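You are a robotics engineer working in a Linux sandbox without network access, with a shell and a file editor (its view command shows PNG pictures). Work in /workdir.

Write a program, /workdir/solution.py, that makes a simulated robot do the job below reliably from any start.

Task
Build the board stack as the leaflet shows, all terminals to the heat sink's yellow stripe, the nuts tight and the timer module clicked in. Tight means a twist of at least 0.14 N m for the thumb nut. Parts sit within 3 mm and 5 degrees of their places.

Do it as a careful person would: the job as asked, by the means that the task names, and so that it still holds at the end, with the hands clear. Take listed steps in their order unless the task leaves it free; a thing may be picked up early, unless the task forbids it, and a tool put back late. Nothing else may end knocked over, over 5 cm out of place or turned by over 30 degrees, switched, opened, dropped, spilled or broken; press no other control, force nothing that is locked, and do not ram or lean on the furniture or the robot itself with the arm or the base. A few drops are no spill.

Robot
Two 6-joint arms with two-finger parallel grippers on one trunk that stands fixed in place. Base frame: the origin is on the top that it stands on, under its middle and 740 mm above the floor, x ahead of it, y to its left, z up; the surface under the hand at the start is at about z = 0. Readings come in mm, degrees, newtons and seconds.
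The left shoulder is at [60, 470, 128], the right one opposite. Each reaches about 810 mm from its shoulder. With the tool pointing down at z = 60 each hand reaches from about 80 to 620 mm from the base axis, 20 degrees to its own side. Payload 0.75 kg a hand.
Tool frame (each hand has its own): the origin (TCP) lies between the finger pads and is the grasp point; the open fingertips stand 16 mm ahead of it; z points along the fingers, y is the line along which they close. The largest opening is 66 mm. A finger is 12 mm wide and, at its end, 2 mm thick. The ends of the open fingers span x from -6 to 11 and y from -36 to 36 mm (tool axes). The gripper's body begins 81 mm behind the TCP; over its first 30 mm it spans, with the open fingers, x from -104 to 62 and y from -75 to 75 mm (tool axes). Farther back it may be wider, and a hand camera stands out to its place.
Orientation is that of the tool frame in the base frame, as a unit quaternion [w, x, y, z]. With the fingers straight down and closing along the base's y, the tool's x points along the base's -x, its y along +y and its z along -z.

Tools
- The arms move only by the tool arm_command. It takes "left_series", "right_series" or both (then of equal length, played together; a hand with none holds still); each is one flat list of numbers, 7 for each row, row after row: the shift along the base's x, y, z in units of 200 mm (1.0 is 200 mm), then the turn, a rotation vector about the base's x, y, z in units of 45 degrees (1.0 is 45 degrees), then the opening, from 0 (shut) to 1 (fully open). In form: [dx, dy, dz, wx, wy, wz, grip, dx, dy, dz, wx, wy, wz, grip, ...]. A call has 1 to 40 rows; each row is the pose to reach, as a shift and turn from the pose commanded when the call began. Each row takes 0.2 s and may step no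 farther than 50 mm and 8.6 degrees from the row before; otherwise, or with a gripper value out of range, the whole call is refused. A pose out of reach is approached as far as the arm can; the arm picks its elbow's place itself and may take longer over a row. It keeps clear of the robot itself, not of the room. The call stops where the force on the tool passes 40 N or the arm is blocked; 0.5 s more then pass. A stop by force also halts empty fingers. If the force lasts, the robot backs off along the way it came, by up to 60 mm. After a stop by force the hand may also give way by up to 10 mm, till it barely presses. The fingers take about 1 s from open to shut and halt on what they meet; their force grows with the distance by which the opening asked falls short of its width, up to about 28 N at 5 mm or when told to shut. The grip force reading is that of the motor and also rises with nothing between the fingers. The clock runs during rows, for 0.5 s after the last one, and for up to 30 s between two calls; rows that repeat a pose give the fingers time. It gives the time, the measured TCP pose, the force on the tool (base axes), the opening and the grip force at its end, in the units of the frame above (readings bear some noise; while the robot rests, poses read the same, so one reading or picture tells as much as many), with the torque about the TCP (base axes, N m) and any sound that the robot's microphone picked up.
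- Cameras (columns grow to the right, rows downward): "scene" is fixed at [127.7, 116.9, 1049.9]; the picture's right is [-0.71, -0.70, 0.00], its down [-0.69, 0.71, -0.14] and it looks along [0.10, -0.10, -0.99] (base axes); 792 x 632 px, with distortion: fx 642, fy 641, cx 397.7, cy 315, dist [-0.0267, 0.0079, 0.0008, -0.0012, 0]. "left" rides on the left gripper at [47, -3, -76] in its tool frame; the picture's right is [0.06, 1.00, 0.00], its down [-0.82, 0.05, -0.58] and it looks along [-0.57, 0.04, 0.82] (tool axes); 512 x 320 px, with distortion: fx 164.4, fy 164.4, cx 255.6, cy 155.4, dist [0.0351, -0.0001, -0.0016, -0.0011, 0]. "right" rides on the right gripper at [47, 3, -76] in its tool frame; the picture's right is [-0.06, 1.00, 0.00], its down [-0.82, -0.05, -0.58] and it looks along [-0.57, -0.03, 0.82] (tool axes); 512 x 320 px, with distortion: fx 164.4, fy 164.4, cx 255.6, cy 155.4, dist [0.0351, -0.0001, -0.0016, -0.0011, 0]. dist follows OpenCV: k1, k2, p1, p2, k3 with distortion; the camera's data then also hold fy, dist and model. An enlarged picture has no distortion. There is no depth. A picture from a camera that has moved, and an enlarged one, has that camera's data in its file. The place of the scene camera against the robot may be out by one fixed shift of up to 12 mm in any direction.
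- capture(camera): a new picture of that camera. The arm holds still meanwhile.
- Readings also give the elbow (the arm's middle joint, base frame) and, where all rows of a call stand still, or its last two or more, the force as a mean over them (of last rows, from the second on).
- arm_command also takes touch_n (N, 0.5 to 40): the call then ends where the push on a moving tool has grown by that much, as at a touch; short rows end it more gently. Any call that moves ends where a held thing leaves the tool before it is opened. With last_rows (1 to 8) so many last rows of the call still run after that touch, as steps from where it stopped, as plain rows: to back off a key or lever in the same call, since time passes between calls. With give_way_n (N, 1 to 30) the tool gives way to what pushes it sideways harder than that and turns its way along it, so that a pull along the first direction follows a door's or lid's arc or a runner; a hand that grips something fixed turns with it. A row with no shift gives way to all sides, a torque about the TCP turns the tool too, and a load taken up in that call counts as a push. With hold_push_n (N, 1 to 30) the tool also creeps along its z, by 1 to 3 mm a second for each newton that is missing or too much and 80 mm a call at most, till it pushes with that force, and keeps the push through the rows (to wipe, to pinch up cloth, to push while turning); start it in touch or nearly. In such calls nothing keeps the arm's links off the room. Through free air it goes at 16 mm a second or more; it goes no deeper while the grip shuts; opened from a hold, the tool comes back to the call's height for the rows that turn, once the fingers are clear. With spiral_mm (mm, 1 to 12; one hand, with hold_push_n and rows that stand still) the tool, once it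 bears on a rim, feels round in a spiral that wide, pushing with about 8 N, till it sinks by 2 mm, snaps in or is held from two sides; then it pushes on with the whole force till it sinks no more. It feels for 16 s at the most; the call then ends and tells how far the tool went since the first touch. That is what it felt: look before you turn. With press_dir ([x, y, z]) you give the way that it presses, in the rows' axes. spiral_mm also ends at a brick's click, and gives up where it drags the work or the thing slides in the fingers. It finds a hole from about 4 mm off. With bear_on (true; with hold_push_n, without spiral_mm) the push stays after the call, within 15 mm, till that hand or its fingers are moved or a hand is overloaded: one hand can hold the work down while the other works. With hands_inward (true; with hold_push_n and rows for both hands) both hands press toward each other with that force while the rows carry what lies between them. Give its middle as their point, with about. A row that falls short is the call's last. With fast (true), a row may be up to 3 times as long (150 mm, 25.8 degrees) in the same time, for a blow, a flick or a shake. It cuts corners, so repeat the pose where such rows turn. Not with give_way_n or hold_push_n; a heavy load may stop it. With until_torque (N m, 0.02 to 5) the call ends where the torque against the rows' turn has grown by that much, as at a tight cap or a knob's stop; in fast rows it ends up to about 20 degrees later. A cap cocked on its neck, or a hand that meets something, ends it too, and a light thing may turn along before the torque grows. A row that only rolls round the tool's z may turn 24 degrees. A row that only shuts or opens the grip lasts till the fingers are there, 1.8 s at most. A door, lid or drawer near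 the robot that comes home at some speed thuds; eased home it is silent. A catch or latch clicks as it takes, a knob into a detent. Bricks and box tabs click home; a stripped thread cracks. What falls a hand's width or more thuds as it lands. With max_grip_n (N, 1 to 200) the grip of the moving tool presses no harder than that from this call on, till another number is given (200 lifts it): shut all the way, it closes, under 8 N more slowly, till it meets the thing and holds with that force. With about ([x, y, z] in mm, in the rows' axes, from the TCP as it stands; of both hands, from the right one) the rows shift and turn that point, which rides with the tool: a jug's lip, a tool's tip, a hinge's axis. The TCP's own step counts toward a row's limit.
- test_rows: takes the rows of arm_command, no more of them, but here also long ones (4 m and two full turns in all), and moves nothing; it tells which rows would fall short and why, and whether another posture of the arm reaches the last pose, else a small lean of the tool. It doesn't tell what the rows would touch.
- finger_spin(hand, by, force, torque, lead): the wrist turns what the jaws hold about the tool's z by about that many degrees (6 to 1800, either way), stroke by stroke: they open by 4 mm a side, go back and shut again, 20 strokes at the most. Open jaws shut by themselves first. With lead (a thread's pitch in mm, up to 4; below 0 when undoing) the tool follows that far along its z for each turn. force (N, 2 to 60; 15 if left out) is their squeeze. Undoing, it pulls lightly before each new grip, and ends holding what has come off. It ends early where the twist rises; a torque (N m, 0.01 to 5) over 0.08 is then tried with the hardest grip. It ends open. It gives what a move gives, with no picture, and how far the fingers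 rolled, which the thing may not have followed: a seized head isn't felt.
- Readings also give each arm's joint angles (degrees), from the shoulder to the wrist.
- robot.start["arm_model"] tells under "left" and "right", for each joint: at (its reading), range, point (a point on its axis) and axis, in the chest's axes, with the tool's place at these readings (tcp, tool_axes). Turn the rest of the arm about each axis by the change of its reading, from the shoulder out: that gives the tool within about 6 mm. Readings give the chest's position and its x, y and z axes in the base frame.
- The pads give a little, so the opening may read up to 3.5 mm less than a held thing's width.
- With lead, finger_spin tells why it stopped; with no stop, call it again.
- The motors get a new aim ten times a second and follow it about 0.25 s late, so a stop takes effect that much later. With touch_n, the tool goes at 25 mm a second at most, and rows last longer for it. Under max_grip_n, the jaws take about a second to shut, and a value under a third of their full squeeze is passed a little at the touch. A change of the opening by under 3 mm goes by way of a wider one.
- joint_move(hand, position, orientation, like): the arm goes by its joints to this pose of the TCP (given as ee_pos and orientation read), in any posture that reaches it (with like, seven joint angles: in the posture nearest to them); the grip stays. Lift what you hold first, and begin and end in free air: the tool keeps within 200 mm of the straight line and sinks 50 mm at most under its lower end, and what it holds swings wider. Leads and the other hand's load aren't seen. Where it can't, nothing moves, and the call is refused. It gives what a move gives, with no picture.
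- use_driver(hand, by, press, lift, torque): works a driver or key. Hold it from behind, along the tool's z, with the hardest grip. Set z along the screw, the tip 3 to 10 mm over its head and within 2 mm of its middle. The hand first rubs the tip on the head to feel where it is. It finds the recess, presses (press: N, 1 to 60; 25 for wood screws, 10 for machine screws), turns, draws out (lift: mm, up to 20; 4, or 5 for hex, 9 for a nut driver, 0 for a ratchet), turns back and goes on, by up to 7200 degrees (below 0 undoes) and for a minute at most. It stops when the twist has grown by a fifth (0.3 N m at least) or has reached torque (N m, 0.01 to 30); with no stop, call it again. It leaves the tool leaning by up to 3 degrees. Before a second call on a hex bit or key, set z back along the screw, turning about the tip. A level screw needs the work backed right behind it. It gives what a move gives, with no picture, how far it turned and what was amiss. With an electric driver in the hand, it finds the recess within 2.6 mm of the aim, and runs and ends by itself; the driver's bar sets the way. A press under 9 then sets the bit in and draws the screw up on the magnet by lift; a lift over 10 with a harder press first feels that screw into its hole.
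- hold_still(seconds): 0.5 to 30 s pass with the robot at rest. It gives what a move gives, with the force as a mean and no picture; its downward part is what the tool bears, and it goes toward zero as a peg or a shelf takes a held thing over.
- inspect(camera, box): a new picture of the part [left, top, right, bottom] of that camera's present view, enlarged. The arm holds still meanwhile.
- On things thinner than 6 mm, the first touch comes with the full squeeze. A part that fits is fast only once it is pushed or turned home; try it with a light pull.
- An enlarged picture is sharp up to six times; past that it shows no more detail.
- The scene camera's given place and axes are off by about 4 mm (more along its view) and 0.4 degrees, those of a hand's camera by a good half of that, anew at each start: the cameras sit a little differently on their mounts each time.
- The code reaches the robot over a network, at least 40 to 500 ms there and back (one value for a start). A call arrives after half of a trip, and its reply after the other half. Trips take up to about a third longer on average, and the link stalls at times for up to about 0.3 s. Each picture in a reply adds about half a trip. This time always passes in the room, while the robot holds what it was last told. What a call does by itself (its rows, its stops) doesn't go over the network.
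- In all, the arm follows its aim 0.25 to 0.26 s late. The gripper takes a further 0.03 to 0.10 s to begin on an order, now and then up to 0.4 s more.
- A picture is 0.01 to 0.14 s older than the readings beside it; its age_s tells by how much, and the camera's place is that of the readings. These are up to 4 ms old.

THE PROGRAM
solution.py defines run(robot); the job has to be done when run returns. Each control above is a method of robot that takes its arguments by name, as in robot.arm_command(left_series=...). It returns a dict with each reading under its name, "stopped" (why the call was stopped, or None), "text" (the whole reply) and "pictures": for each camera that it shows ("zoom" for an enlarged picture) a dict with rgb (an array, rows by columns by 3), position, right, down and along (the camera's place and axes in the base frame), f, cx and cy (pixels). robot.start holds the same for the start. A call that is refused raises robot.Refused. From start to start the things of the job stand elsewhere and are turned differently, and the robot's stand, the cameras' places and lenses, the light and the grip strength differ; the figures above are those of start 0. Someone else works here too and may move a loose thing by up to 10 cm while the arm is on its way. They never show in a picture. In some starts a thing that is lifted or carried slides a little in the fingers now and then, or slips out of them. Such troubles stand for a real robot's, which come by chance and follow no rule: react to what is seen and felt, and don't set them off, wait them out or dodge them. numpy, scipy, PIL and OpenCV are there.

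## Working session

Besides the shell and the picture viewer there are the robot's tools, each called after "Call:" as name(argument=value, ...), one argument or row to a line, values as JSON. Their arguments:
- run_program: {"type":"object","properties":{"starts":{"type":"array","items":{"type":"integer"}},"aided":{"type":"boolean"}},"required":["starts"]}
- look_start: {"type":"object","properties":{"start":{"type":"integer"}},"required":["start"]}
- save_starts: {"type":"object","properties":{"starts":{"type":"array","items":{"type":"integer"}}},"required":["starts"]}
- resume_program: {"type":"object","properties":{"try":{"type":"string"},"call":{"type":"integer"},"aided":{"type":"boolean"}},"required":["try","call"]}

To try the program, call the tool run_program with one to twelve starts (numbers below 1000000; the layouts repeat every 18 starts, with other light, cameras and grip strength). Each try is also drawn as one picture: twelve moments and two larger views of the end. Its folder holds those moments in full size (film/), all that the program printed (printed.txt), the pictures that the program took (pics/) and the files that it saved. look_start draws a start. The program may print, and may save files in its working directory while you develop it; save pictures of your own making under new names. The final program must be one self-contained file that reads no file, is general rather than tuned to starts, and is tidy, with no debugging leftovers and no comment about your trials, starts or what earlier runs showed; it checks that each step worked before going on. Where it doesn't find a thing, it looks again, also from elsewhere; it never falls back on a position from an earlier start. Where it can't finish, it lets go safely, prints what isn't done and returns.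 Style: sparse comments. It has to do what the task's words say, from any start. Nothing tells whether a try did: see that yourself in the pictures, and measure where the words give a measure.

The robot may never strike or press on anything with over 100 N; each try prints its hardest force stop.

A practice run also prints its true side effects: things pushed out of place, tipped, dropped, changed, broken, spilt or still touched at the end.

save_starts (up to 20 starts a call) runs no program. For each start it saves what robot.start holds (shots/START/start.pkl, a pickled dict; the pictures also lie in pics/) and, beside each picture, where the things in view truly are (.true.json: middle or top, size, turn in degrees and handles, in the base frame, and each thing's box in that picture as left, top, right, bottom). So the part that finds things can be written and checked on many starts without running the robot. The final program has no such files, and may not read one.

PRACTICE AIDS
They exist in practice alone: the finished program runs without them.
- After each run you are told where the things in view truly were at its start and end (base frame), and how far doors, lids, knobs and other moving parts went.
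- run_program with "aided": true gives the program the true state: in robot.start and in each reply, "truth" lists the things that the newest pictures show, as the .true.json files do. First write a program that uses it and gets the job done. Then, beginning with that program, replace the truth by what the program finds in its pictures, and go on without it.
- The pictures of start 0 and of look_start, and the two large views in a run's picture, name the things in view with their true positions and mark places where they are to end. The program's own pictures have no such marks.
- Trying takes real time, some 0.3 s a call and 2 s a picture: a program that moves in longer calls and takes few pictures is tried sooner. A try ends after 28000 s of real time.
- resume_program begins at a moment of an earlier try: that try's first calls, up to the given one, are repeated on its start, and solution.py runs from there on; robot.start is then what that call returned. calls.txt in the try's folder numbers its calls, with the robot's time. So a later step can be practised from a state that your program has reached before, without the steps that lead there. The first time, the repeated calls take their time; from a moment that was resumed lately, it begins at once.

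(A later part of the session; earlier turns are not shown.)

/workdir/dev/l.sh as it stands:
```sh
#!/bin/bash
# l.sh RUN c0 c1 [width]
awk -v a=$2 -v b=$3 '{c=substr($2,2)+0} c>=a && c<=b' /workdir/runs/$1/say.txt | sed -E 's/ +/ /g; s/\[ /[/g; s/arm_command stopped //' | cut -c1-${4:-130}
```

```bash
cd /workdir; dev/l.sh 031_start48 565 580 150 | grep -v "saw"; echo; dev/l.sh 031_start51 518 550 150 | grep -v "saw\|grip"
```

```text
 970.4 c565 glide [0.3 0.3 -1.1 0. -0.1 -0.3] F [0.6, 1.4, -4.1] gap 18.70
 970.4 c565 BEND [71.67 11.25 111.21 2.31 58.46 -5.82]
 975.5 c566 move right [269. -63. 158.] [1.42 0.89 0.75 0.28 -0.35 -0.07]
 975.5 c567 held [2.77 -0.05 15.86] tilt 0.52 z 142.67 1.00/93 1.00/93 1.00/92 1.00/92 1.00/92
 975.5 c568 pinpoint [0. 0. 0. 0. 0. 0.]
 978.8 c569 settle [-0.3 0.6 1. 0. -0. 0.2] elbow 69
 980.4 c570 glide [1. 0.6 2.8 0.2 -0.1 -0. ] F [0.4, 2.5, 11.6] gap 18.60
 980.4 c571 held [2.23 0.01 15.69] tilt 5.87 z 100.39 0.91/85 0.99/93 0.98/92 0.98/94 0.96/89 
 985.2 c572 roll [273.24 -66.27 116.21] Tz 0.02 gap 18.20 TRUTH thumb nut [284.0, -71.0, 101.0] yaw -141.0 tilt 1
 985.2 c573 held [2.56 -0.01 15.08] tilt 1.20 z 100.86 0.86/71 1.00/86 1.00/86 0.75/65 0.99/86 
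 990.8 c574 STOPPED in row 17 (right hand): the held thing left the tool; the commanded pose is now the measured one
 990.8 c574 TROUBLE Slip('the thumb nut has fallen') 
 993.6 c576 glide [0.2 -1. -4.1 -0.6 0.4 -0.2] F [0.5, -0.9, -3.0] gap 0.00
 993.6 c576 BEND [60.01 31.79 68.33 1.69 82.68 -158.21]
 997.9 c577 move right [304. -418. 210.] [0.27 -1.97 0.14 0.52 -0.59 -0.43]
 997.9 c578 SCENE
 997.9 c578 newcomers thumb nut [318. -163.] [319. -22.] [309. -21.] [267. -21.]
 997.9 c578 BEND [-11.45 -7.71 101.39 -2.75 88.34 -0.64]
1003.5 c580 grip 66.00 -> 65.60 0.10
1003.5 c580 move left [255. 74. 195.] [-1.29 -0.48 -0.63 -0.35 0.46 0.1 ]

 952.9 c518 glide [-1.3 -0.5 -3.9 -0.4 1.1 -0. ] F [-0.6, -0.8, -3.7] gap 18.60
 952.9 c518 BEND [22.59 34.63 78.35 -1.32 67.5 -9.67]
 959.2 c519 move right [321. -24. 158.] [2.03 1.9 2.51 0.82 -0.94 0.12]
 959.2 c520 held [0.93 0.06 14.75] tilt 0.34 z 145.72 1.00/92 1.00/92 1.00/93 1.00/93 0.99/92
 959.2 c521 pinpoint [0. 0. 0. 0. 0. 0.]
 962.6 c522 settle [0.1 -0.7 0.6 0. -0.4 0.2] elbow 46
 964.3 c523 glide [1.7 0.7 3. 0.7 -0.5 -0.4] F [4.0, 7.0, 12.7] gap 18.60
 964.3 c524 held [1.05 0.06 14.21] tilt 1.90 z 100.84 0.99/94 0.98/93 0.99/94 1.00/95 0.99/94
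 968.6 c525 roll [325.09 -23.38 115.2 ] Tz 0.04 gap 18.60 TRUTH thumb nut [335.0, -22.0, 101.0] yaw 21.0 tilt 0
 968.6 c526 held [1.22 0.08 13.94] tilt 1.86 z 101.02 0.95/91 0.97/91 0.97/92 0.98/92 0.98/93 
 973.7 c527 STOPPED in row 17 (right hand): the held thing left the tool; the commanded pose is now the measured one
 973.7 c527 TROUBLE Slip('the thumb nut has fallen') 
 976.6 c529 glide [-2.4 -0.2 -2.2 -0.4 0.6 -0. ] F [-1.3, -2.2, -2.6] gap 0.00
 976.6 c529 BEND [58.72 46.97 43.61 -2.77 88.8 -111.83]
 980.1 c530 move right [305. -418. 210.] [-1.09 0.66 1.08 0.39 -0.64 -0.25]
 980.1 c531 SCENE
 980.1 c531 newcomers thumb nut [369. 181.] [322. 184.] [312. 178.] [372. 43.]
 980.1 c531 BEND [12.67 -8.47 102.03 -1.21 84.71 -1.49]
 986.3 c533 move right [357. -58. 177.] [0.46 3.46 2.13 0.53 -0.68 -0.73]
 986.3 c534 fit_part thumb nut 0.95 100 [321.4 -22. 100.3] yaw 0.0 tilt 0.2 TRUTH thumb nut [329.0, -22.0, 100.0] yaw 113.0 tilt 0
 986.3 c534 examined [321.4 -22. 100.3] yaw 0.0 tilt 0.2 TRUTH thumb nut [329.0, -22.0, 100.0] yaw 113.0 tilt 0
 986.3 c534 plan thumb nut [321. -22. 100.] right 4.00 leans 0 0 [322. -25. 109.]
 986.3 c534 BEND [45.67 34.76 59.32 22.46 75.14 35.93]
 990.4 c535 move right [319. -21. 170.] [-1.29 1.16 -1.82 0.05 -0.07 -0.02]
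 990.4 c536 examined [320.6 -22.5 100.8] yaw 0.0 tilt 0.2 0.90/94 TRUTH thumb nut [329.0, -22.0, 100.0] yaw 113.0 tilt 0
 990.4 c536 plan thumb nut [321. -22. 101.] right 3.05 leans 0 0 [322. -25. 109.]
 990.4 c536 BEND [60.01 47.23 37.16 -1.7 95.15 -92.48]
 993.4 c538 move right [318. -21. 143.] [-1.2 1.26 -8.11 -0.66 0.43 0.11]
 995.9 c539 settle [-1.4 0.5 -1.6 -0.2 0.3 -0.2] elbow 43
 995.9 c540 examined [320.6 -22.4 100.2] yaw -0.0 tilt 0.2 0.99/103 TRUTH thumb nut [329.0, -22.0, 100.0] yaw 113.0 tilt 0
 997.7 c541 glide [-0.4 -0.5 -3. -0.2 0.1 0. ] F [2.6, 6.2, 1.5] gap 33.90
1000.6 c543 glide [-3.7 1.2 -7.1 -0.8 0.6 0.5] F [-5.4, -8.7, -10.0] gap 18.30
1000.6 c543 BEND [60.2 47.33 40.62 -1.51 92.32 -92.78]
1003.5 c544 move right [321. -24. 158.] [2.22 -1.4 -4.52 -0.49 0.04 -0.33]
1003.5 c545 held [1.1 0.12 12.98] tilt 25.53 z 140.22 0.53/46 0.58/49 0.49/43 0.57/48 0.57/52 
1003.5 c546 pinpoint [0. 0. 0. 0. 0. 0.]
1003.5 c546 TROUBLE Trouble('the thumb nut sits askew in the fingers') 
1007.8 c548 glide [-0.7 -0.8 -6. -0.7 0.3 -0.1] F [-5.1, -10.5, -9.0] gap 18.30
1007.8 c548 BEND [59.28 47.83 38.22 -1.79 94.75 -149.82]
1010.8 c549 move right [425. -233. 49.] [1.12 0.25 1.93 0.58 -0.36 0.11]
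1010.8 c550 held [0.04 0.08 9.84] tilt 3.08 z 41.42 0.50/54 0.54/56 0.45/49 0.95/94 0.41/47 
```

```bash
cd /workdir; ls; ls src dev; wc -l src/*; cat build.sh
```

```text
__pycache__
build.sh
dev
mont.py
pics
runs
shots
solution.py
src
start0
tmp
dev:
base.py
digest.py
ed.py
exp1.py
exp2.py
exp3.py
exp4.py
exp5.py
exp6.py
fake.py
hooks.py
l.sh
lint.py
mkfingers.py
mkresume.py
mkset.py
moved.py
nuts.py
plot.py
rows.py
sab.py
show.py
tools.py
world.py

src:
10_math.py
20_shape.py
25_parts.py
30_view.py
35_spot.py
40_kin.py
45_arm.py
50_world.py
60_job.py
   108 src/10_math.py
    98 src/20_shape.py
   212 src/25_parts.py
   143 src/30_view.py
   322 src/35_spot.py
    42 src/40_kin.py
   335 src/45_arm.py
   292 src/50_world.py
   549 src/60_job.py
  2101 total
#!/bin/bash
cd /workdir; cat src/[0-8]*.py "$@" > solution.py; python3 -m py_compile solution.py
```

```bash
cd /workdir; cat src/60_job.py
```

```text
# ---------------------------------------------------------------- the job

class Job:
    def __init__(self, robot):
        self.robot = robot
        self.arms = [Arm(robot, hand) for hand in HANDS]
        self.world = self.planner = self.busy = self.focus = self.searching = self.last_try = self.overview = None
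        self.clicked = False

    # ------------------------------------------------------------ getting about

    def move(self, arm, goal, opening=None):
        """Goes to goal round all known things, slowly where they are near, and sets the fingers' opening."""
        opening = arm.opening if opening is None else opening
        arm.bend()
        if opening < arm.opening - 3:
            arm.grip(opening)
        qs, rooms = self.world.route(arm, goal)
        steps = [offset(arm.chain.tool(a), arm.chain.tool(b)) for a, b in zip(qs[1:], qs)]
        paces = np.clip(2.5 * np.minimum(rooms[1:], rooms[:-1]), 12, 32 if arm.held else 60)
        s = np.cumsum([0] + [max(norm(x[:3]), 260 * norm(x[3:]), 0.01) / pace for x, pace in zip(steps, paces)])
        at = s[-1] * (1 - np.cos(np.linspace(0, np.pi, min(int(s[-1]) + 4, 36))[1:])) / 2
        if arm.play(arm.leading(np.array([np.interp(at, s, q) for q in qs.T]).T), fast=True):
            raise Trouble("the arm was stopped on its way")
        arm.arrive(goal)
        if opening > arm.opening:
            arm.grip(opening)

    def park(self, arm):
        R = turn(EZ, -12 * SIDE[arm.hand])
        self.move(arm, pose(arm.chain.shoulder * (1, 1, 0) + R @ (250, 0, 210), R @ DOWN))

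    def clear_away(self):
        if self.busy:
            self.park(self.busy)
        self.busy = None

    def travel(self, arm, goal, opening=None):
        """Moves the arm to goal, with the other one out of its way."""
        if self.busy is not arm:
            self.clear_away()
        self.busy = arm
        self.move(arm, goal, opening)

    @staticmethod
    def raised(arm, by):
        return arm.within_reach(shifted(arm.T, by * EZ))

    @staticmethod
    def aimed(arm, eye, target, yaw, share=1.0):
        """The tool's pose with the camera at eye, leant by a share of the way towards the target."""
        R = turn(EZ, yaw) @ DOWN
        R = rot(share * rotvec(swing(R @ unit((-0.17, 0, 1)), unit(target - eye)))) @ R
        return pose(eye - R @ arm.mount[:3, 3], R)

    # ------------------------------------------------------------ looking

    def scene_colours(self, picture):
        view = View(picture, camera_pose(picture))
        return Colours(view, table_colour([view]))

    def prepare(self):
        pictures = {name: straightened(picture) for name, picture in self.robot.start["pictures"].items()}
        seen, first = [self.scene_colours(pictures["scene"])], [arm.q for arm in self.arms]
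        for arm in self.arms:
            view = View(pictures[arm.hand], arm.T @ arm.mount, arm.blockers())
            arm.table = table_colour([view])
            seen.append(Colours(view, arm.table))
        sink = next((T for T in map(find_sink, seen) if T is not None), None)
        if sink is None:
            raise Lost("the heat sink was not found")
        self.world = World(sink, [arm.chain.shoulder for arm in self.arms])
        self.world.leaflet = pose(sink[:3, 3] + 120 * EX, turn(EY, LEAFLET_LEAN))
        self.planner = Planner(self.world, self.arms)
        self.busy, self.focus = self.arms[1], sink[:3, 3]
        for arm in self.arms:
            if not arm.find_fingers():
                self.park(arm)
                arm.find_fingers()
            self.persist(self.calibrate, arm)
        self.world.base = pose(np.mean([arm.model.x[6:9] for arm in self.arms], 0))
        self.clear_away()
        seen = [self.scene_view()] + [Colours(View(pictures[arm.hand], T @ arm.mount, [(fingers_shape(FULL_OPENING), T, 1)]), arm.table)
                                      for arm, T in ((a, a.model.tool(q)) for a, q in zip(self.arms, first))]
        self.world.leaflet = find_leaflet(seen, sink)

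    def scene_view(self):
        """The scene camera's view, lined up with the heat sink."""
        colours, world = self.scene_colours(straightened(self.robot.capture(camera="scene")["pictures"]["scene"])), self.world
        view = colours.view
        fit = Fit([view], SINK, world.sink, (8, 8, 8, 0.3, 0.3, 0.3), 4, view.slide(SINK, world.sink, 16))
        if fit.share > 0.5:
            view.T = shifted(view.T, world.sink[:3, 3] - fit.T[:3, 3])
        return colours

    def survey(self):
        """Looks over the bench from above with the arms out of the way."""
        with contextlib.suppress(Trouble):
            self.clear_away()
        self.overview = self.scene_view()
        self.world.take_in(self.overview)

    def find_fallen(self, kind):
        """Looks at what has turned up since the last survey, from the focus on, till a part of this kind shows."""
        before = self.overview
        self.survey()
        view, news = self.overview.view, filter(self.world.on_bench, self.overview.newcomers(before, kind))
        for p in sorted(news, key=lambda p: norm(p - self.focus))[:3]:
            p = view.at_height(view.project(p), self.world.landing(view, p)[2] + kind.foot + 2)
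            for distance in (280, 360) if kind.is_board else (170, 220):
                with contextlib.suppress(Trouble):
                    arm, T = self.vantage(p, distance)
                    self.travel(arm, T, FULL_OPENING)
                    self.world.parts = [other for other in self.world.parts if other.kind is not kind or norm(other.p - p) > 18]
                    self.world.parts.append(Part(kind, pose(p)))
                    self.examine(arm, self.world.parts[-1], 25)
                    self.last_try = None
                    return

    def look_round(self, arm, p, reach):
        """Looks at the table within reach of p; gives the view's colours and the parts that it shows."""
        fixed = [(shape, T, 0.5) for shape, T, _ in self.world.fixed()[:2]]
        ring = [p + turn(EZ, a) @ (reach, 0, 0) for a in range(0, 360, 30)]
        colours = Colours(arm.look(ring, fixed), arm.table)
        return colours, self.world.take_in(colours)

    def vantage(self, p, distance):
        """The arm and its tool's pose for a look down on the table at p."""
        best = 25, None, None
        slants = (0, -0.45, 0.45)
        for x, y, yaw, arm in itertools.product(slants, slants, range(0, 360, 60), self.arms):
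            T = self.aimed(arm, p + distance * unit((x, y, 1)), p, yaw)
            cost = arm.strain(T) + 6 * (x * x + y * y) + (arm is not self.busy) + 0.3 * abs(arm.model.angles(T)[5] - arm.q[5])
            if cost < best[0]:
                best = min(best, (cost + self.world.crowding(T, FULL_OPENING), arm, T), key=lambda option: option[0])
        if best[1] is None:
            raise Trouble("the place is out of sight")
        return best[1:]

    def search(self):
        """Looks over the bench from above, then patch by patch from near the focus on. After each look,
        gives the doubt that a part may have by now to be worth a try."""
        world, last = self.world, self.focus
        for shift, doubt in ((0, 15), (PATCH / 2, 35)):
            self.survey()
            yield doubt
            patches = self.focus + grid_points(*[np.arange(-7, 8) * PATCH + shift] * 2)
            patches = patches[np.any([world.open_table(patches + d) for d in around((0, 0, 0), (60, 60, 0))], 0)]
            while len(patches):
                nearest = np.argmin(norm(patches - self.focus, axis=1) + 0.5 * norm(patches - last, axis=1))
                last, patches = patches[nearest], np.delete(patches, nearest, 0)
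                with contextlib.suppress(Trouble):
                    arm, T = self.vantage(last, 380)
                    self.travel(arm, T, FULL_OPENING)
                    self.look_round(arm, last, 0.73 * PATCH)
                yield doubt

    def examine(self, arm, part, reach):
        """Fits the part's pose; where it has gone, gives the part of its kind that turned up nearby."""
        world, kind, before = self.world, part.kind, part.T if part.fitted else None
        colours, shown = self.look_round(arm, part.p, kind.radius + reach)
        fit = again = None if before is None else refit(colours.view, kind, before, 3, 2 if kind.is_board else 0.4)
        if not fit or fit.share < 0.9:
            other = fit_part(colours, kind, part.T)
            fit = other if not fit or other and other.score > 1.3 * fit.score else fit
        world.parts = [p for p in world.parts if p is not part]
        needed = 0.55 + 0.07 * kind.is_round if part in shown or fit is again else 0.68 + 0.1 * kind.is_round
        if fit and fit.share > needed:
            part.T, part.fitted = fit.T, True
            world.parts = [part] + [p for p in world.parts if p.fitted or not part.covers(p)]
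            return colours
        world.mistakes.append((kind, part.p))
        if part not in shown:
            self.move(arm, self.raised(arm, max(part.p[2] + 150 - arm.T[2, 3], 0)), FULL_OPENING)
            self.look_round(arm, part.p, 130)
        raise Mistake(f"the {kind.name} was not where it was expected")

    def sight_sink(self, arm, doubt):
        """Looks at the heat sink, which may seem doubt mm off, and learns from it where the hand is."""
        world = self.world
        arm.wait(0.5)
        view = arm.look(apply(world.sink, np.vstack([around((0, 0, 0), (100 + doubt, 55 + doubt, 0)),
                                                     around((0, 0, STUD_TOP), (66 + doubt, 25 + doubt, 0))])),
                        [(world.stack, world.sink, 1.5)])
        fit = fit_sink(view, world.sink, doubt)
        if fit.share > 0.7 and fit.count > 60:
            arm.model.learn(arm.q, fit, world.sink)
            return True
        return False

    def calibrate(self, arm):
        side, centre, sightings = SIDE[arm.hand], self.world.sink[:3, 3], 0
        for eye, roll in 3 * (((-40, 90, 300), 0), ((-50, 30, 250), -100), ((-20, 60, 270), 70), ((-60, 270, 330), 0)):
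            yaw = side * roll + heading(centre - arm.chain.shoulder) * (roll != 0)
            self.travel(arm, arm.within_reach(self.aimed(arm, centre + np.multiply(eye, (1, side, 1)), centre, yaw, 0.7)))
            sightings += self.sight_sink(arm, (50, 24, 14, 12)[sightings])
            if sightings == 4:
                return
        raise Trouble("the heat sink was not made out from the hand")

    # ------------------------------------------------------------ picking up

    def choose(self, kind, goal):
        """The loose part of this kind that is handiest for the goal."""
        def cost(part):
            far = [[max(norm((p - arm.chain.shoulder)[:2]) - 470, 0) / 45 for p in (part.p, goal[:3, 3])]
                   for arm in self.arms]
            lying, in_the_way = part.T[2, 2] < 0.8, part.fitted and self.world.headroom(part.p[None]) > 0
            return self.world.doubt(part) + min(np.square(far).sum(1).min(), 14) + 6 * lying - 20 * in_the_way

        for doubt in itertools.chain([15], self.searching):
            if any(p.kind is kind and self.world.doubt(p) < doubt for p in self.world.parts):
                break
        parts = [p for p in self.world.parts if p.kind is kind]
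        if not parts:
            raise Lost(f"no {kind.name} was found")
        return min(parts, key=cost)

    def plan(self, part, goal, colours=None):
        def clutter(tool, gap):
            cost = sum(14 * np.exp(-np.square(offset(tool, bad) / (30, 30, 30, 0.5, 0.5, 0.5)).sum()) for bad in part.bad_holds)
            if not colours:
                return cost
            tips = [(FINGERTIP[0] + x, side * (gap / 2 + y), FINGERTIP[2]) for x in (-6, 0, 6) for y in (-2, 3) for side in (-1, 1)]
            X = apply(tool, tips)
            return cost + np.nansum(colours.share(colours.dark, X) * np.clip((17 - X[:, 2]) / 8, 0, 1)) / 3

        return self.planner.best(part, goal, clutter)

    def pick_up(self, part, goal):
        """Takes the part with a hold that suits its goal, or else a stop on the way there."""
        kind, move = part.kind, self.plan(part, goal)
        for _ in range(3):
            arm = move.arm
            back = (75 if kind.is_board else 55) * unit(EZ - move.pick[:3, 2])
            self.travel(arm, self.world.hover(arm, shifted(move.pick, back)), FULL_OPENING)
            colours = self.examine(arm, part, 38)
            move = self.plan(part, goal, colours)
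            if move.arm is arm:
                break
        if move.cost > 90:
            raise Trouble(f"the {kind.name} cannot be reached")
        opening, T = min(move.width + kind.room, FULL_OPENING), part.T
        way = T[:3, 2] if kind.is_board else EZ
        arm = move.arm
        part.bad_holds.append(move.pick)
        self.travel(arm, shifted(move.pick, 27 * way), opening)
        arm.settle(shifted(move.pick, 25 * way))
        self.examine(arm, part, 12)
        if norm(part.p - T[:3, 3]) > 8 or abs(part.T[:3, 2] @ T[:3, 2]) < 0.97:
            raise Mistake(f"the {kind.name} has moved")
        pick = shifted(move.pick, part.p - T[:3, 3]) if kind.is_round else part.T @ inv(T) @ move.pick
        arm.descend(shifted(pick, way))
        for higher in (0, 1, 2.5):
            if arm.reach(shifted(pick, higher * way), (2.2, 2.2, 2.5)) > 2:
                raise Trouble(f"the fingers did not get round the {kind.name}")
            arm.grip(0)
            if arm.gap < move.width + 2.5:
                break
            arm.grip(opening)
        if not -4.5 < arm.gap - move.width < 2.5:
            raise Trouble(f"the fingers missed the {kind.name}")
        part.bad_holds.pop()
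        self.world.parts.remove(part)
        part.home, part.T = part.T, inv(arm.T) @ part.T
        part.T[1, 3] -= apply(part.T, kind.grip)[1]
        arm.held = part
        overlap = 8 - arm.zone_gap(apply(part.home, kind.hull)).min()
        if overlap > 0:
            arm.glide(shifted(arm.T, 1.3 * overlap * unit((arm.T[:3, 3] - arm.chain.shoulder) * (1, 1, 0)) + 5 * EZ), 8)
        arm.glide(self.raised(arm, max(45, self.world.headroom(apply(part.home, kind.hull)))))
        return move

    def check_hold(self, arm):
        """Measures how the part sits in the fingers."""
        part, kind = arm.held, arm.held.kind
        view = arm.look(apply(arm.T @ part.T, kind.hull * (1 + 7 / kind.radius)))
        view.blockers = [view.blockers[0], (SINK, self.world.sink, 0.5)]
        pivot, fit = arm.T @ pose(apply(part.T, kind.grip)), refit(view, kind, arm.T @ part.T, 3)
        for doubt, swings in ((3, (-5, 5, -11, 11)), (8, (0, -10, 10, -20, 20, -30, 30)), (3, (0, -5, 5))):
            fits = [refit(view, kind, pivot @ pose(R=turn(EY, a)) @ inv(pivot) @ fit.T, doubt, 5) for a in swings]
            best = max(fit, *fits, key=lambda f: f.score * (1.15 if f is fit else 1))
            if best is fit and fit.share > 0.8:
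                break
            fit = best
        if fit.share < 0.55:
            raise Trouble(f"the {kind.name} does not sit right in the fingers")
        part.T = inv(arm.T) @ fit.T

    def let_go(self, arm, room, height):
        arm.held = None
        if arm.gap > 2:  # fingers shut on nothing would sweep things aside as they open
            arm.grip(min(arm.gap + room, FULL_OPENING))
        clear = arm.within_reach(shifted(arm.T, (height - arm.T[2, 3]) * EZ))
        if not arm.glide(clear, 20):
            arm.arrive(clear)
        if arm.T[2, 3] < height - 9:
            arm.glide(clear)

    def set_down(self, arm, rest):
        """Lays the held part down in the given pose, to take it anew."""
        part = arm.held
        self.travel(arm, arm.within_reach(shifted(rest, 30 * EZ) @ inv(part.T)))
        with contextlib.suppress(Trouble):
            self.check_hold(arm)
        arm.line_up(shifted(rest, 12 * EZ) @ inv(part.T), 2)
        arm.glide(shifted(rest, -EZ) @ inv(part.T), 4)
        part.T = arm.T @ part.T
        self.let_go(arm, 14, arm.T[2, 3] + 35)
        self.world.parts.append(part)

    # ------------------------------------------------------------ building

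    def pinpoint(self, arm, kind, goal):
        """The goal, corrected by a close look at the socket or at a stud."""
        if kind is TIMER:
            board = goal @ inv(TIMER_SEAT)
            fit = refit(arm.look(apply(board, BLUE.hull * 1.05), [(SINK, self.world.sink, 0)]), BLUE, board, 2)
            return fit.T @ TIMER_SEAT if fit.share > 0.6 else goal
        tips = apply(self.world.sink, [(x, y, STUD_TOP) for x, y in STUDS]) if kind.is_board else [(*goal[:2, 3], STUD_TOP)]
        view = arm.look(np.vstack([around(tip, 9) for tip in tips]))
        fits = [Fit([view], STUD_TIP, pose(tip), (2, 2, 0.1, 0.1, 0.1, 0.1), 0.5, view.slide(STUD_TIP, pose(tip), 3))
                for tip in tips]
        shifts = [fit.T[:3, 3] - tip for fit, tip in zip(fits, tips) if fit.share > 0.68 and fit.count > 30]
        return shifted(goal, np.median(shifts, 0)) if shifts else goal

    def approaches(self, arm, tool, goal, entry):
        """Try after try, brings the held part to rest just over its way in, entry mm over its goal,
        and gives the tool's pose with the part at the goal."""
        part, kind = arm.held, arm.held.kind
        over = arm.within_reach(shifted(tool, (entry + (42 if kind is NUT else 32)) * EZ))
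        self.travel(arm, over)
        for attempt, aside in enumerate((0, 0, EX, -EX, EY, -EY)):
            self.check_hold(arm)
            place = self.pinpoint(arm, kind, goal) if attempt or kind in (NUT, TIMER) else goal
            if kind.is_round:
                R = tool[:3, :3] @ part.T[:3, :3]
                place = pose(place[:3, 3], swing(R[:, 2] * np.sign(R[2, 2]), EZ) @ R)
            end = shifted(place, aside) @ inv(part.T)
            planned, needed = (self.planner.awkwardness(arm, T, entry + 8, arm.gap + 12) for T in (tool, end))
            if kind is NUT:
                askew = needed == np.inf or abs(part.p[0] - 3) > 3.2 or angle(part.T[:3, 2], -EZ) > 6
            else:
                askew = needed > planned + 10 and angle(end[:3, 2], tool[:3, 2]) > 5
            if askew:
                raise Trouble(f"the {kind.name} sits askew in the fingers")
            arm.line_up(shifted(end, (entry + 9) * EZ), 0.9 if kind is SPACER else 0.65)
            yield end
            arm.glide(over)
        raise Trouble(f"the {kind.name} would not go on")

    def stack_up(self, arm, tool, goal):
        part = arm.held
        entry = STUD_TOP + part.kind.foot - goal[2, 3]
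        for end in self.approaches(arm, tool, goal, entry):
            arm.glide(shifted(end, (entry - 7) * EZ), 4)
            if arm.T[2, 3] < end[2, 3] + entry - 3.5:
                arm.glide(shifted(end, EZ), 10, touch_n=12)
            for _ in range(2):
                if arm.T[2, 3] > end[2, 3] + 6:
                    arm.seek(6, 2.5)
            if arm.T[2, 3] < end[2, 3] + 6:
                if part.kind.is_board:
                    return
                self.check_hold(arm)
                if norm(offset(arm.T @ part.T, goal)[:3] * (1, 1, 0.2)) < 3.5:
                    return

    def start_nut(self, arm, tool, goal):
        """Sets the nut on its stud and turns it, bearing on it, till the thread draws it down."""
        def depth():
            self.check_hold(arm)
            x, y, z = offset(arm.T @ arm.held.T, goal)[:3]
            if z > entry + 4:
                raise Trouble("something is on the stud")
            return entry - z if np.hypot(x, y) < 4.5 else 0

        q, entry = arm.model.angles(tool), STUD_TOP + NUT.foot - goal[2, 3]
        q[5] = arm.chain.limits[5, 0] + np.radians(25)
        for end in self.approaches(arm, arm.model.tool(q), goal, entry):
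            arm.glide(shifted(end, (entry - 3.5) * EZ), 4)
            before = depth()
            arm.spin(310)
            if depth() > np.clip(before + 0.5, 0.2, 0.75):
                return
            arm.spin(-320)

    def tighten(self, goal):
        """Runs a started nut down and twists it tight."""
        def cost(wrench):
            poses = [shifted(wrench.at(a), rise * EZ) for a in range(-50, 51, 20) for rise in (0, 27)]
            return (wrench.arm is not self.busy) + max(wrench.arm.strain(T) + self.world.crowding(T, 30) for T in poses)

        wrench = min((Wrench(arm, goal, flip) for arm in self.arms for flip in (0, 180)), key=cost)
        arm, over = wrench.arm, shifted(wrench.at(Wrench.REACH), 27 * EZ)
        self.travel(arm, over, 34)
        nut = self.confirm(arm, NUT, goal, (6, 0))
        wrench.axis[:2, 3] = nut[:2, 3]
        wrench.engage()
        wrench.run_down(min(nut[2, 3] - goal[2, 3], 6) / PITCH)
        tight = wrench.make_tight()
        self.let_go(arm, 8, over[2, 3])
        if self.confirm(arm, NUT, goal, (0, 3))[2, 3] > goal[2, 3] + 2.5 or not tight:
            raise Trouble("the thumb nut is not tight")

    def plug_in(self, arm, tool, goal):
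        for end in self.approaches(arm, tool, goal, 6):
            arm.sounds.clear()
            arm.glide(shifted(end, EZ), 3)
            arm.seek(20, 3)
            self.clicked = "snap" in str(arm.sounds) or "click" in str(arm.sounds)
            if self.clicked:
                return
            self.check_hold(arm)
            if norm(offset(arm.T @ arm.held.T, goal)[:3]) < 4.8:
                return

    def press_home(self, goal):
        """Presses on the timer with shut fingers, unless it has clicked already."""
        if self.clicked:
            return
        tools = [goal @ pose(TIMER.top * EZ, turn(EZ, yaw) @ DOWN) @ pose(-FINGERTIP) for yaw in range(0, 360, 45)]
        arm, tool = min(itertools.product(self.arms, tools), key=lambda option: self.planner.awkwardness(*option, 25, 40))
        self.travel(arm, shifted(tool, 25 * EZ), 8)
        arm.line_up(shifted(tool, 15 * EZ), 1.5)
        arm.sounds.clear()
        arm.glide(tool, 4)
        arm.bear_down(28, 15)
        self.clicked = "snap" in str(arm.sounds) or "click" in str(arm.sounds)
        arm.glide(shifted(tool, 25 * EZ))
        arm.grip(40)
        if self.confirm(arm, TIMER, goal)[2, 3] > goal[2, 3] + 1 and not self.clicked:
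            raise Trouble("the timer module has not clicked in")

    def confirm(self, arm, kind, goal, rises=(0,)):
        """The pose of the part at its goal, or risen from it by so much."""
        world = self.world
        view = arm.look(apply(goal, kind.hull * (1 + 12 / kind.radius)), [(SINK, world.sink, 0), (world.stack, world.sink, -0.5)])
        fit = max((refit(view, kind, shifted(goal, rise * EZ), 2) for rise in rises), key=lambda f: f.share)
        if len(rises) > 1:
            fit = Fit([view], kind.shape, fit.T, (12, 12, 12, 2, 2, 4), 0.7)
        x, y, z = fit.T[:3, 3] - goal[:3, 3]
        seen = fit.share > (0.78 if kind is NUT else 0.66) and fit.count > 24 and Colours(view, arm.table).matches(kind, fit.T)
        if not (seen and np.hypot(x, y) < 4.5 and -5 < z < max(rises) + 4):
            raise Trouble(f"the {kind.name} is not in its place")
        return fit.T

    def in_place(self, kind, goal):
        """Looks whether the last try left the part at its goal, from where the hand is and from elsewhere."""
        arm, put, self.last_try = self.last_try.arm, self.last_try.put, None
        poses = [arm.within_reach(pose((*put[:2, 3], STUD_TOP + height), turn(EZ, roll) @ put[:3, :3]))
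                 for height, roll in ((50, 0), (80, 70), (80, -70))]
        for T in [None] * int(norm((arm.T - poses[0])[:3, 3]) < 35) + [T for T in poses if arm.strain(T) < np.inf]:
            with contextlib.suppress(Trouble):
                if T is not None:
                    self.travel(arm, T, FULL_OPENING)
                self.confirm(arm, kind, goal, {NUT: (6,), TIMER: (0, 3)}.get(kind, (0,)))
                return True
        return False

    def fetch(self, kind, goal):
        """Gets a loose part of this kind to the goal."""
        if self.last_try and self.in_place(kind, goal):
            return
        part = self.choose(kind, goal)
        part.tries += 1
        for _ in range(4):
            move = self.pick_up(part, goal)
            if not move.stopover:
                break
            self.set_down(move.arm, at_rest(kind, move.put @ part.T))
        else:
            raise Trouble(f"the {kind.name} cannot be brought to its place")
        self.last_try = move
        {NUT: self.start_nut, TIMER: self.plug_in}.get(kind, self.stack_up)(move.arm, move.put, goal)
        self.let_go(move.arm, 12, max(STUD_TOP, move.arm.T[2, 3]) + 34)
        if not self.in_place(kind, goal):
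            raise Slip(kind)

    def recover(self, trouble):
        """Frees the hand and lifts it; after a slip, looks where the part has gone."""
        arm = self.busy
        if arm is None or isinstance(trouble, Mistake):
            return
        arm.wait(1)
        height = max(arm.T[2, 3] + max(10, self.world.headroom(around(arm.T[:3, 3], 25))), 70)
        if arm.held:
            arm.glide(shifted(arm.T, (height - arm.T[2, 3]) * EZ))
            self.set_down(arm, self.planner.refuge(arm))
        elif arm.T[2, 3] < 170:
            self.let_go(arm, 12, height)
        if isinstance(trouble, Slip):
            self.focus, self.searching = arm.T[:3, 3] * (1, 1, 0), self.search()
            self.find_fallen(trouble.kind)

    def persist(self, step, *arguments):
        """Does the step, and again after a trouble, a few times."""
        troubles, last = 0, None
        while True:
            try:
                if last:
                    self.recover(last)
                return step(*arguments)
            except Trouble as trouble:
                troubles, last = troubles + (0.25 if isinstance(trouble, Mistake) else 1), trouble
                if troubles > 5:
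                    raise

    def install(self, kind, at):
        goal, self.searching = self.world.sink @ pose(at), self.search()
        self.survey()
        self.persist(self.fetch, kind, goal)
        self.world.stack.include(kind.shape, at)
        if kind in (NUT, TIMER):
            self.persist(self.tighten if kind is NUT else self.press_home, goal)
        else:
            self.sight_sink(self.busy, 4)

    def withdraw(self, finished):
        """Lays down what is held and takes the hands away."""
        for _ in range(3):
            with contextlib.suppress(Trouble, self.robot.Refused):
                if not finished:
                    self.recover(None)
                return self.clear_away()


def steps():
    """The leaflet's steps: each part's kind and its place on the heat sink."""
    z = STANDOFF_TOP
    for board, small in ((TAN, SPACER), (GREEN, SPACER), (BLUE, NUT)):
        z += PCB
        yield board, (0, 0, z)
        for x, y in STUDS:
            yield small, (x, y, z + small.foot)
        z += SPACER_LENGTH * (small is SPACER)
    yield TIMER, (0, SOCKET_Y, z + TIMER_SEAT[2, 3])


def run(robot):
    job, todo = Job(robot), list(steps())
    try:
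        job.prepare()
        while todo:
            job.install(*todo[0])
            del todo[0]
    except (Trouble, Lost, robot.Refused) as reason:
        print(f"Stopped, as {reason}. Not done: {', '.join(kind.name for kind, _ in todo)}.")
    job.withdraw(not todo)
```

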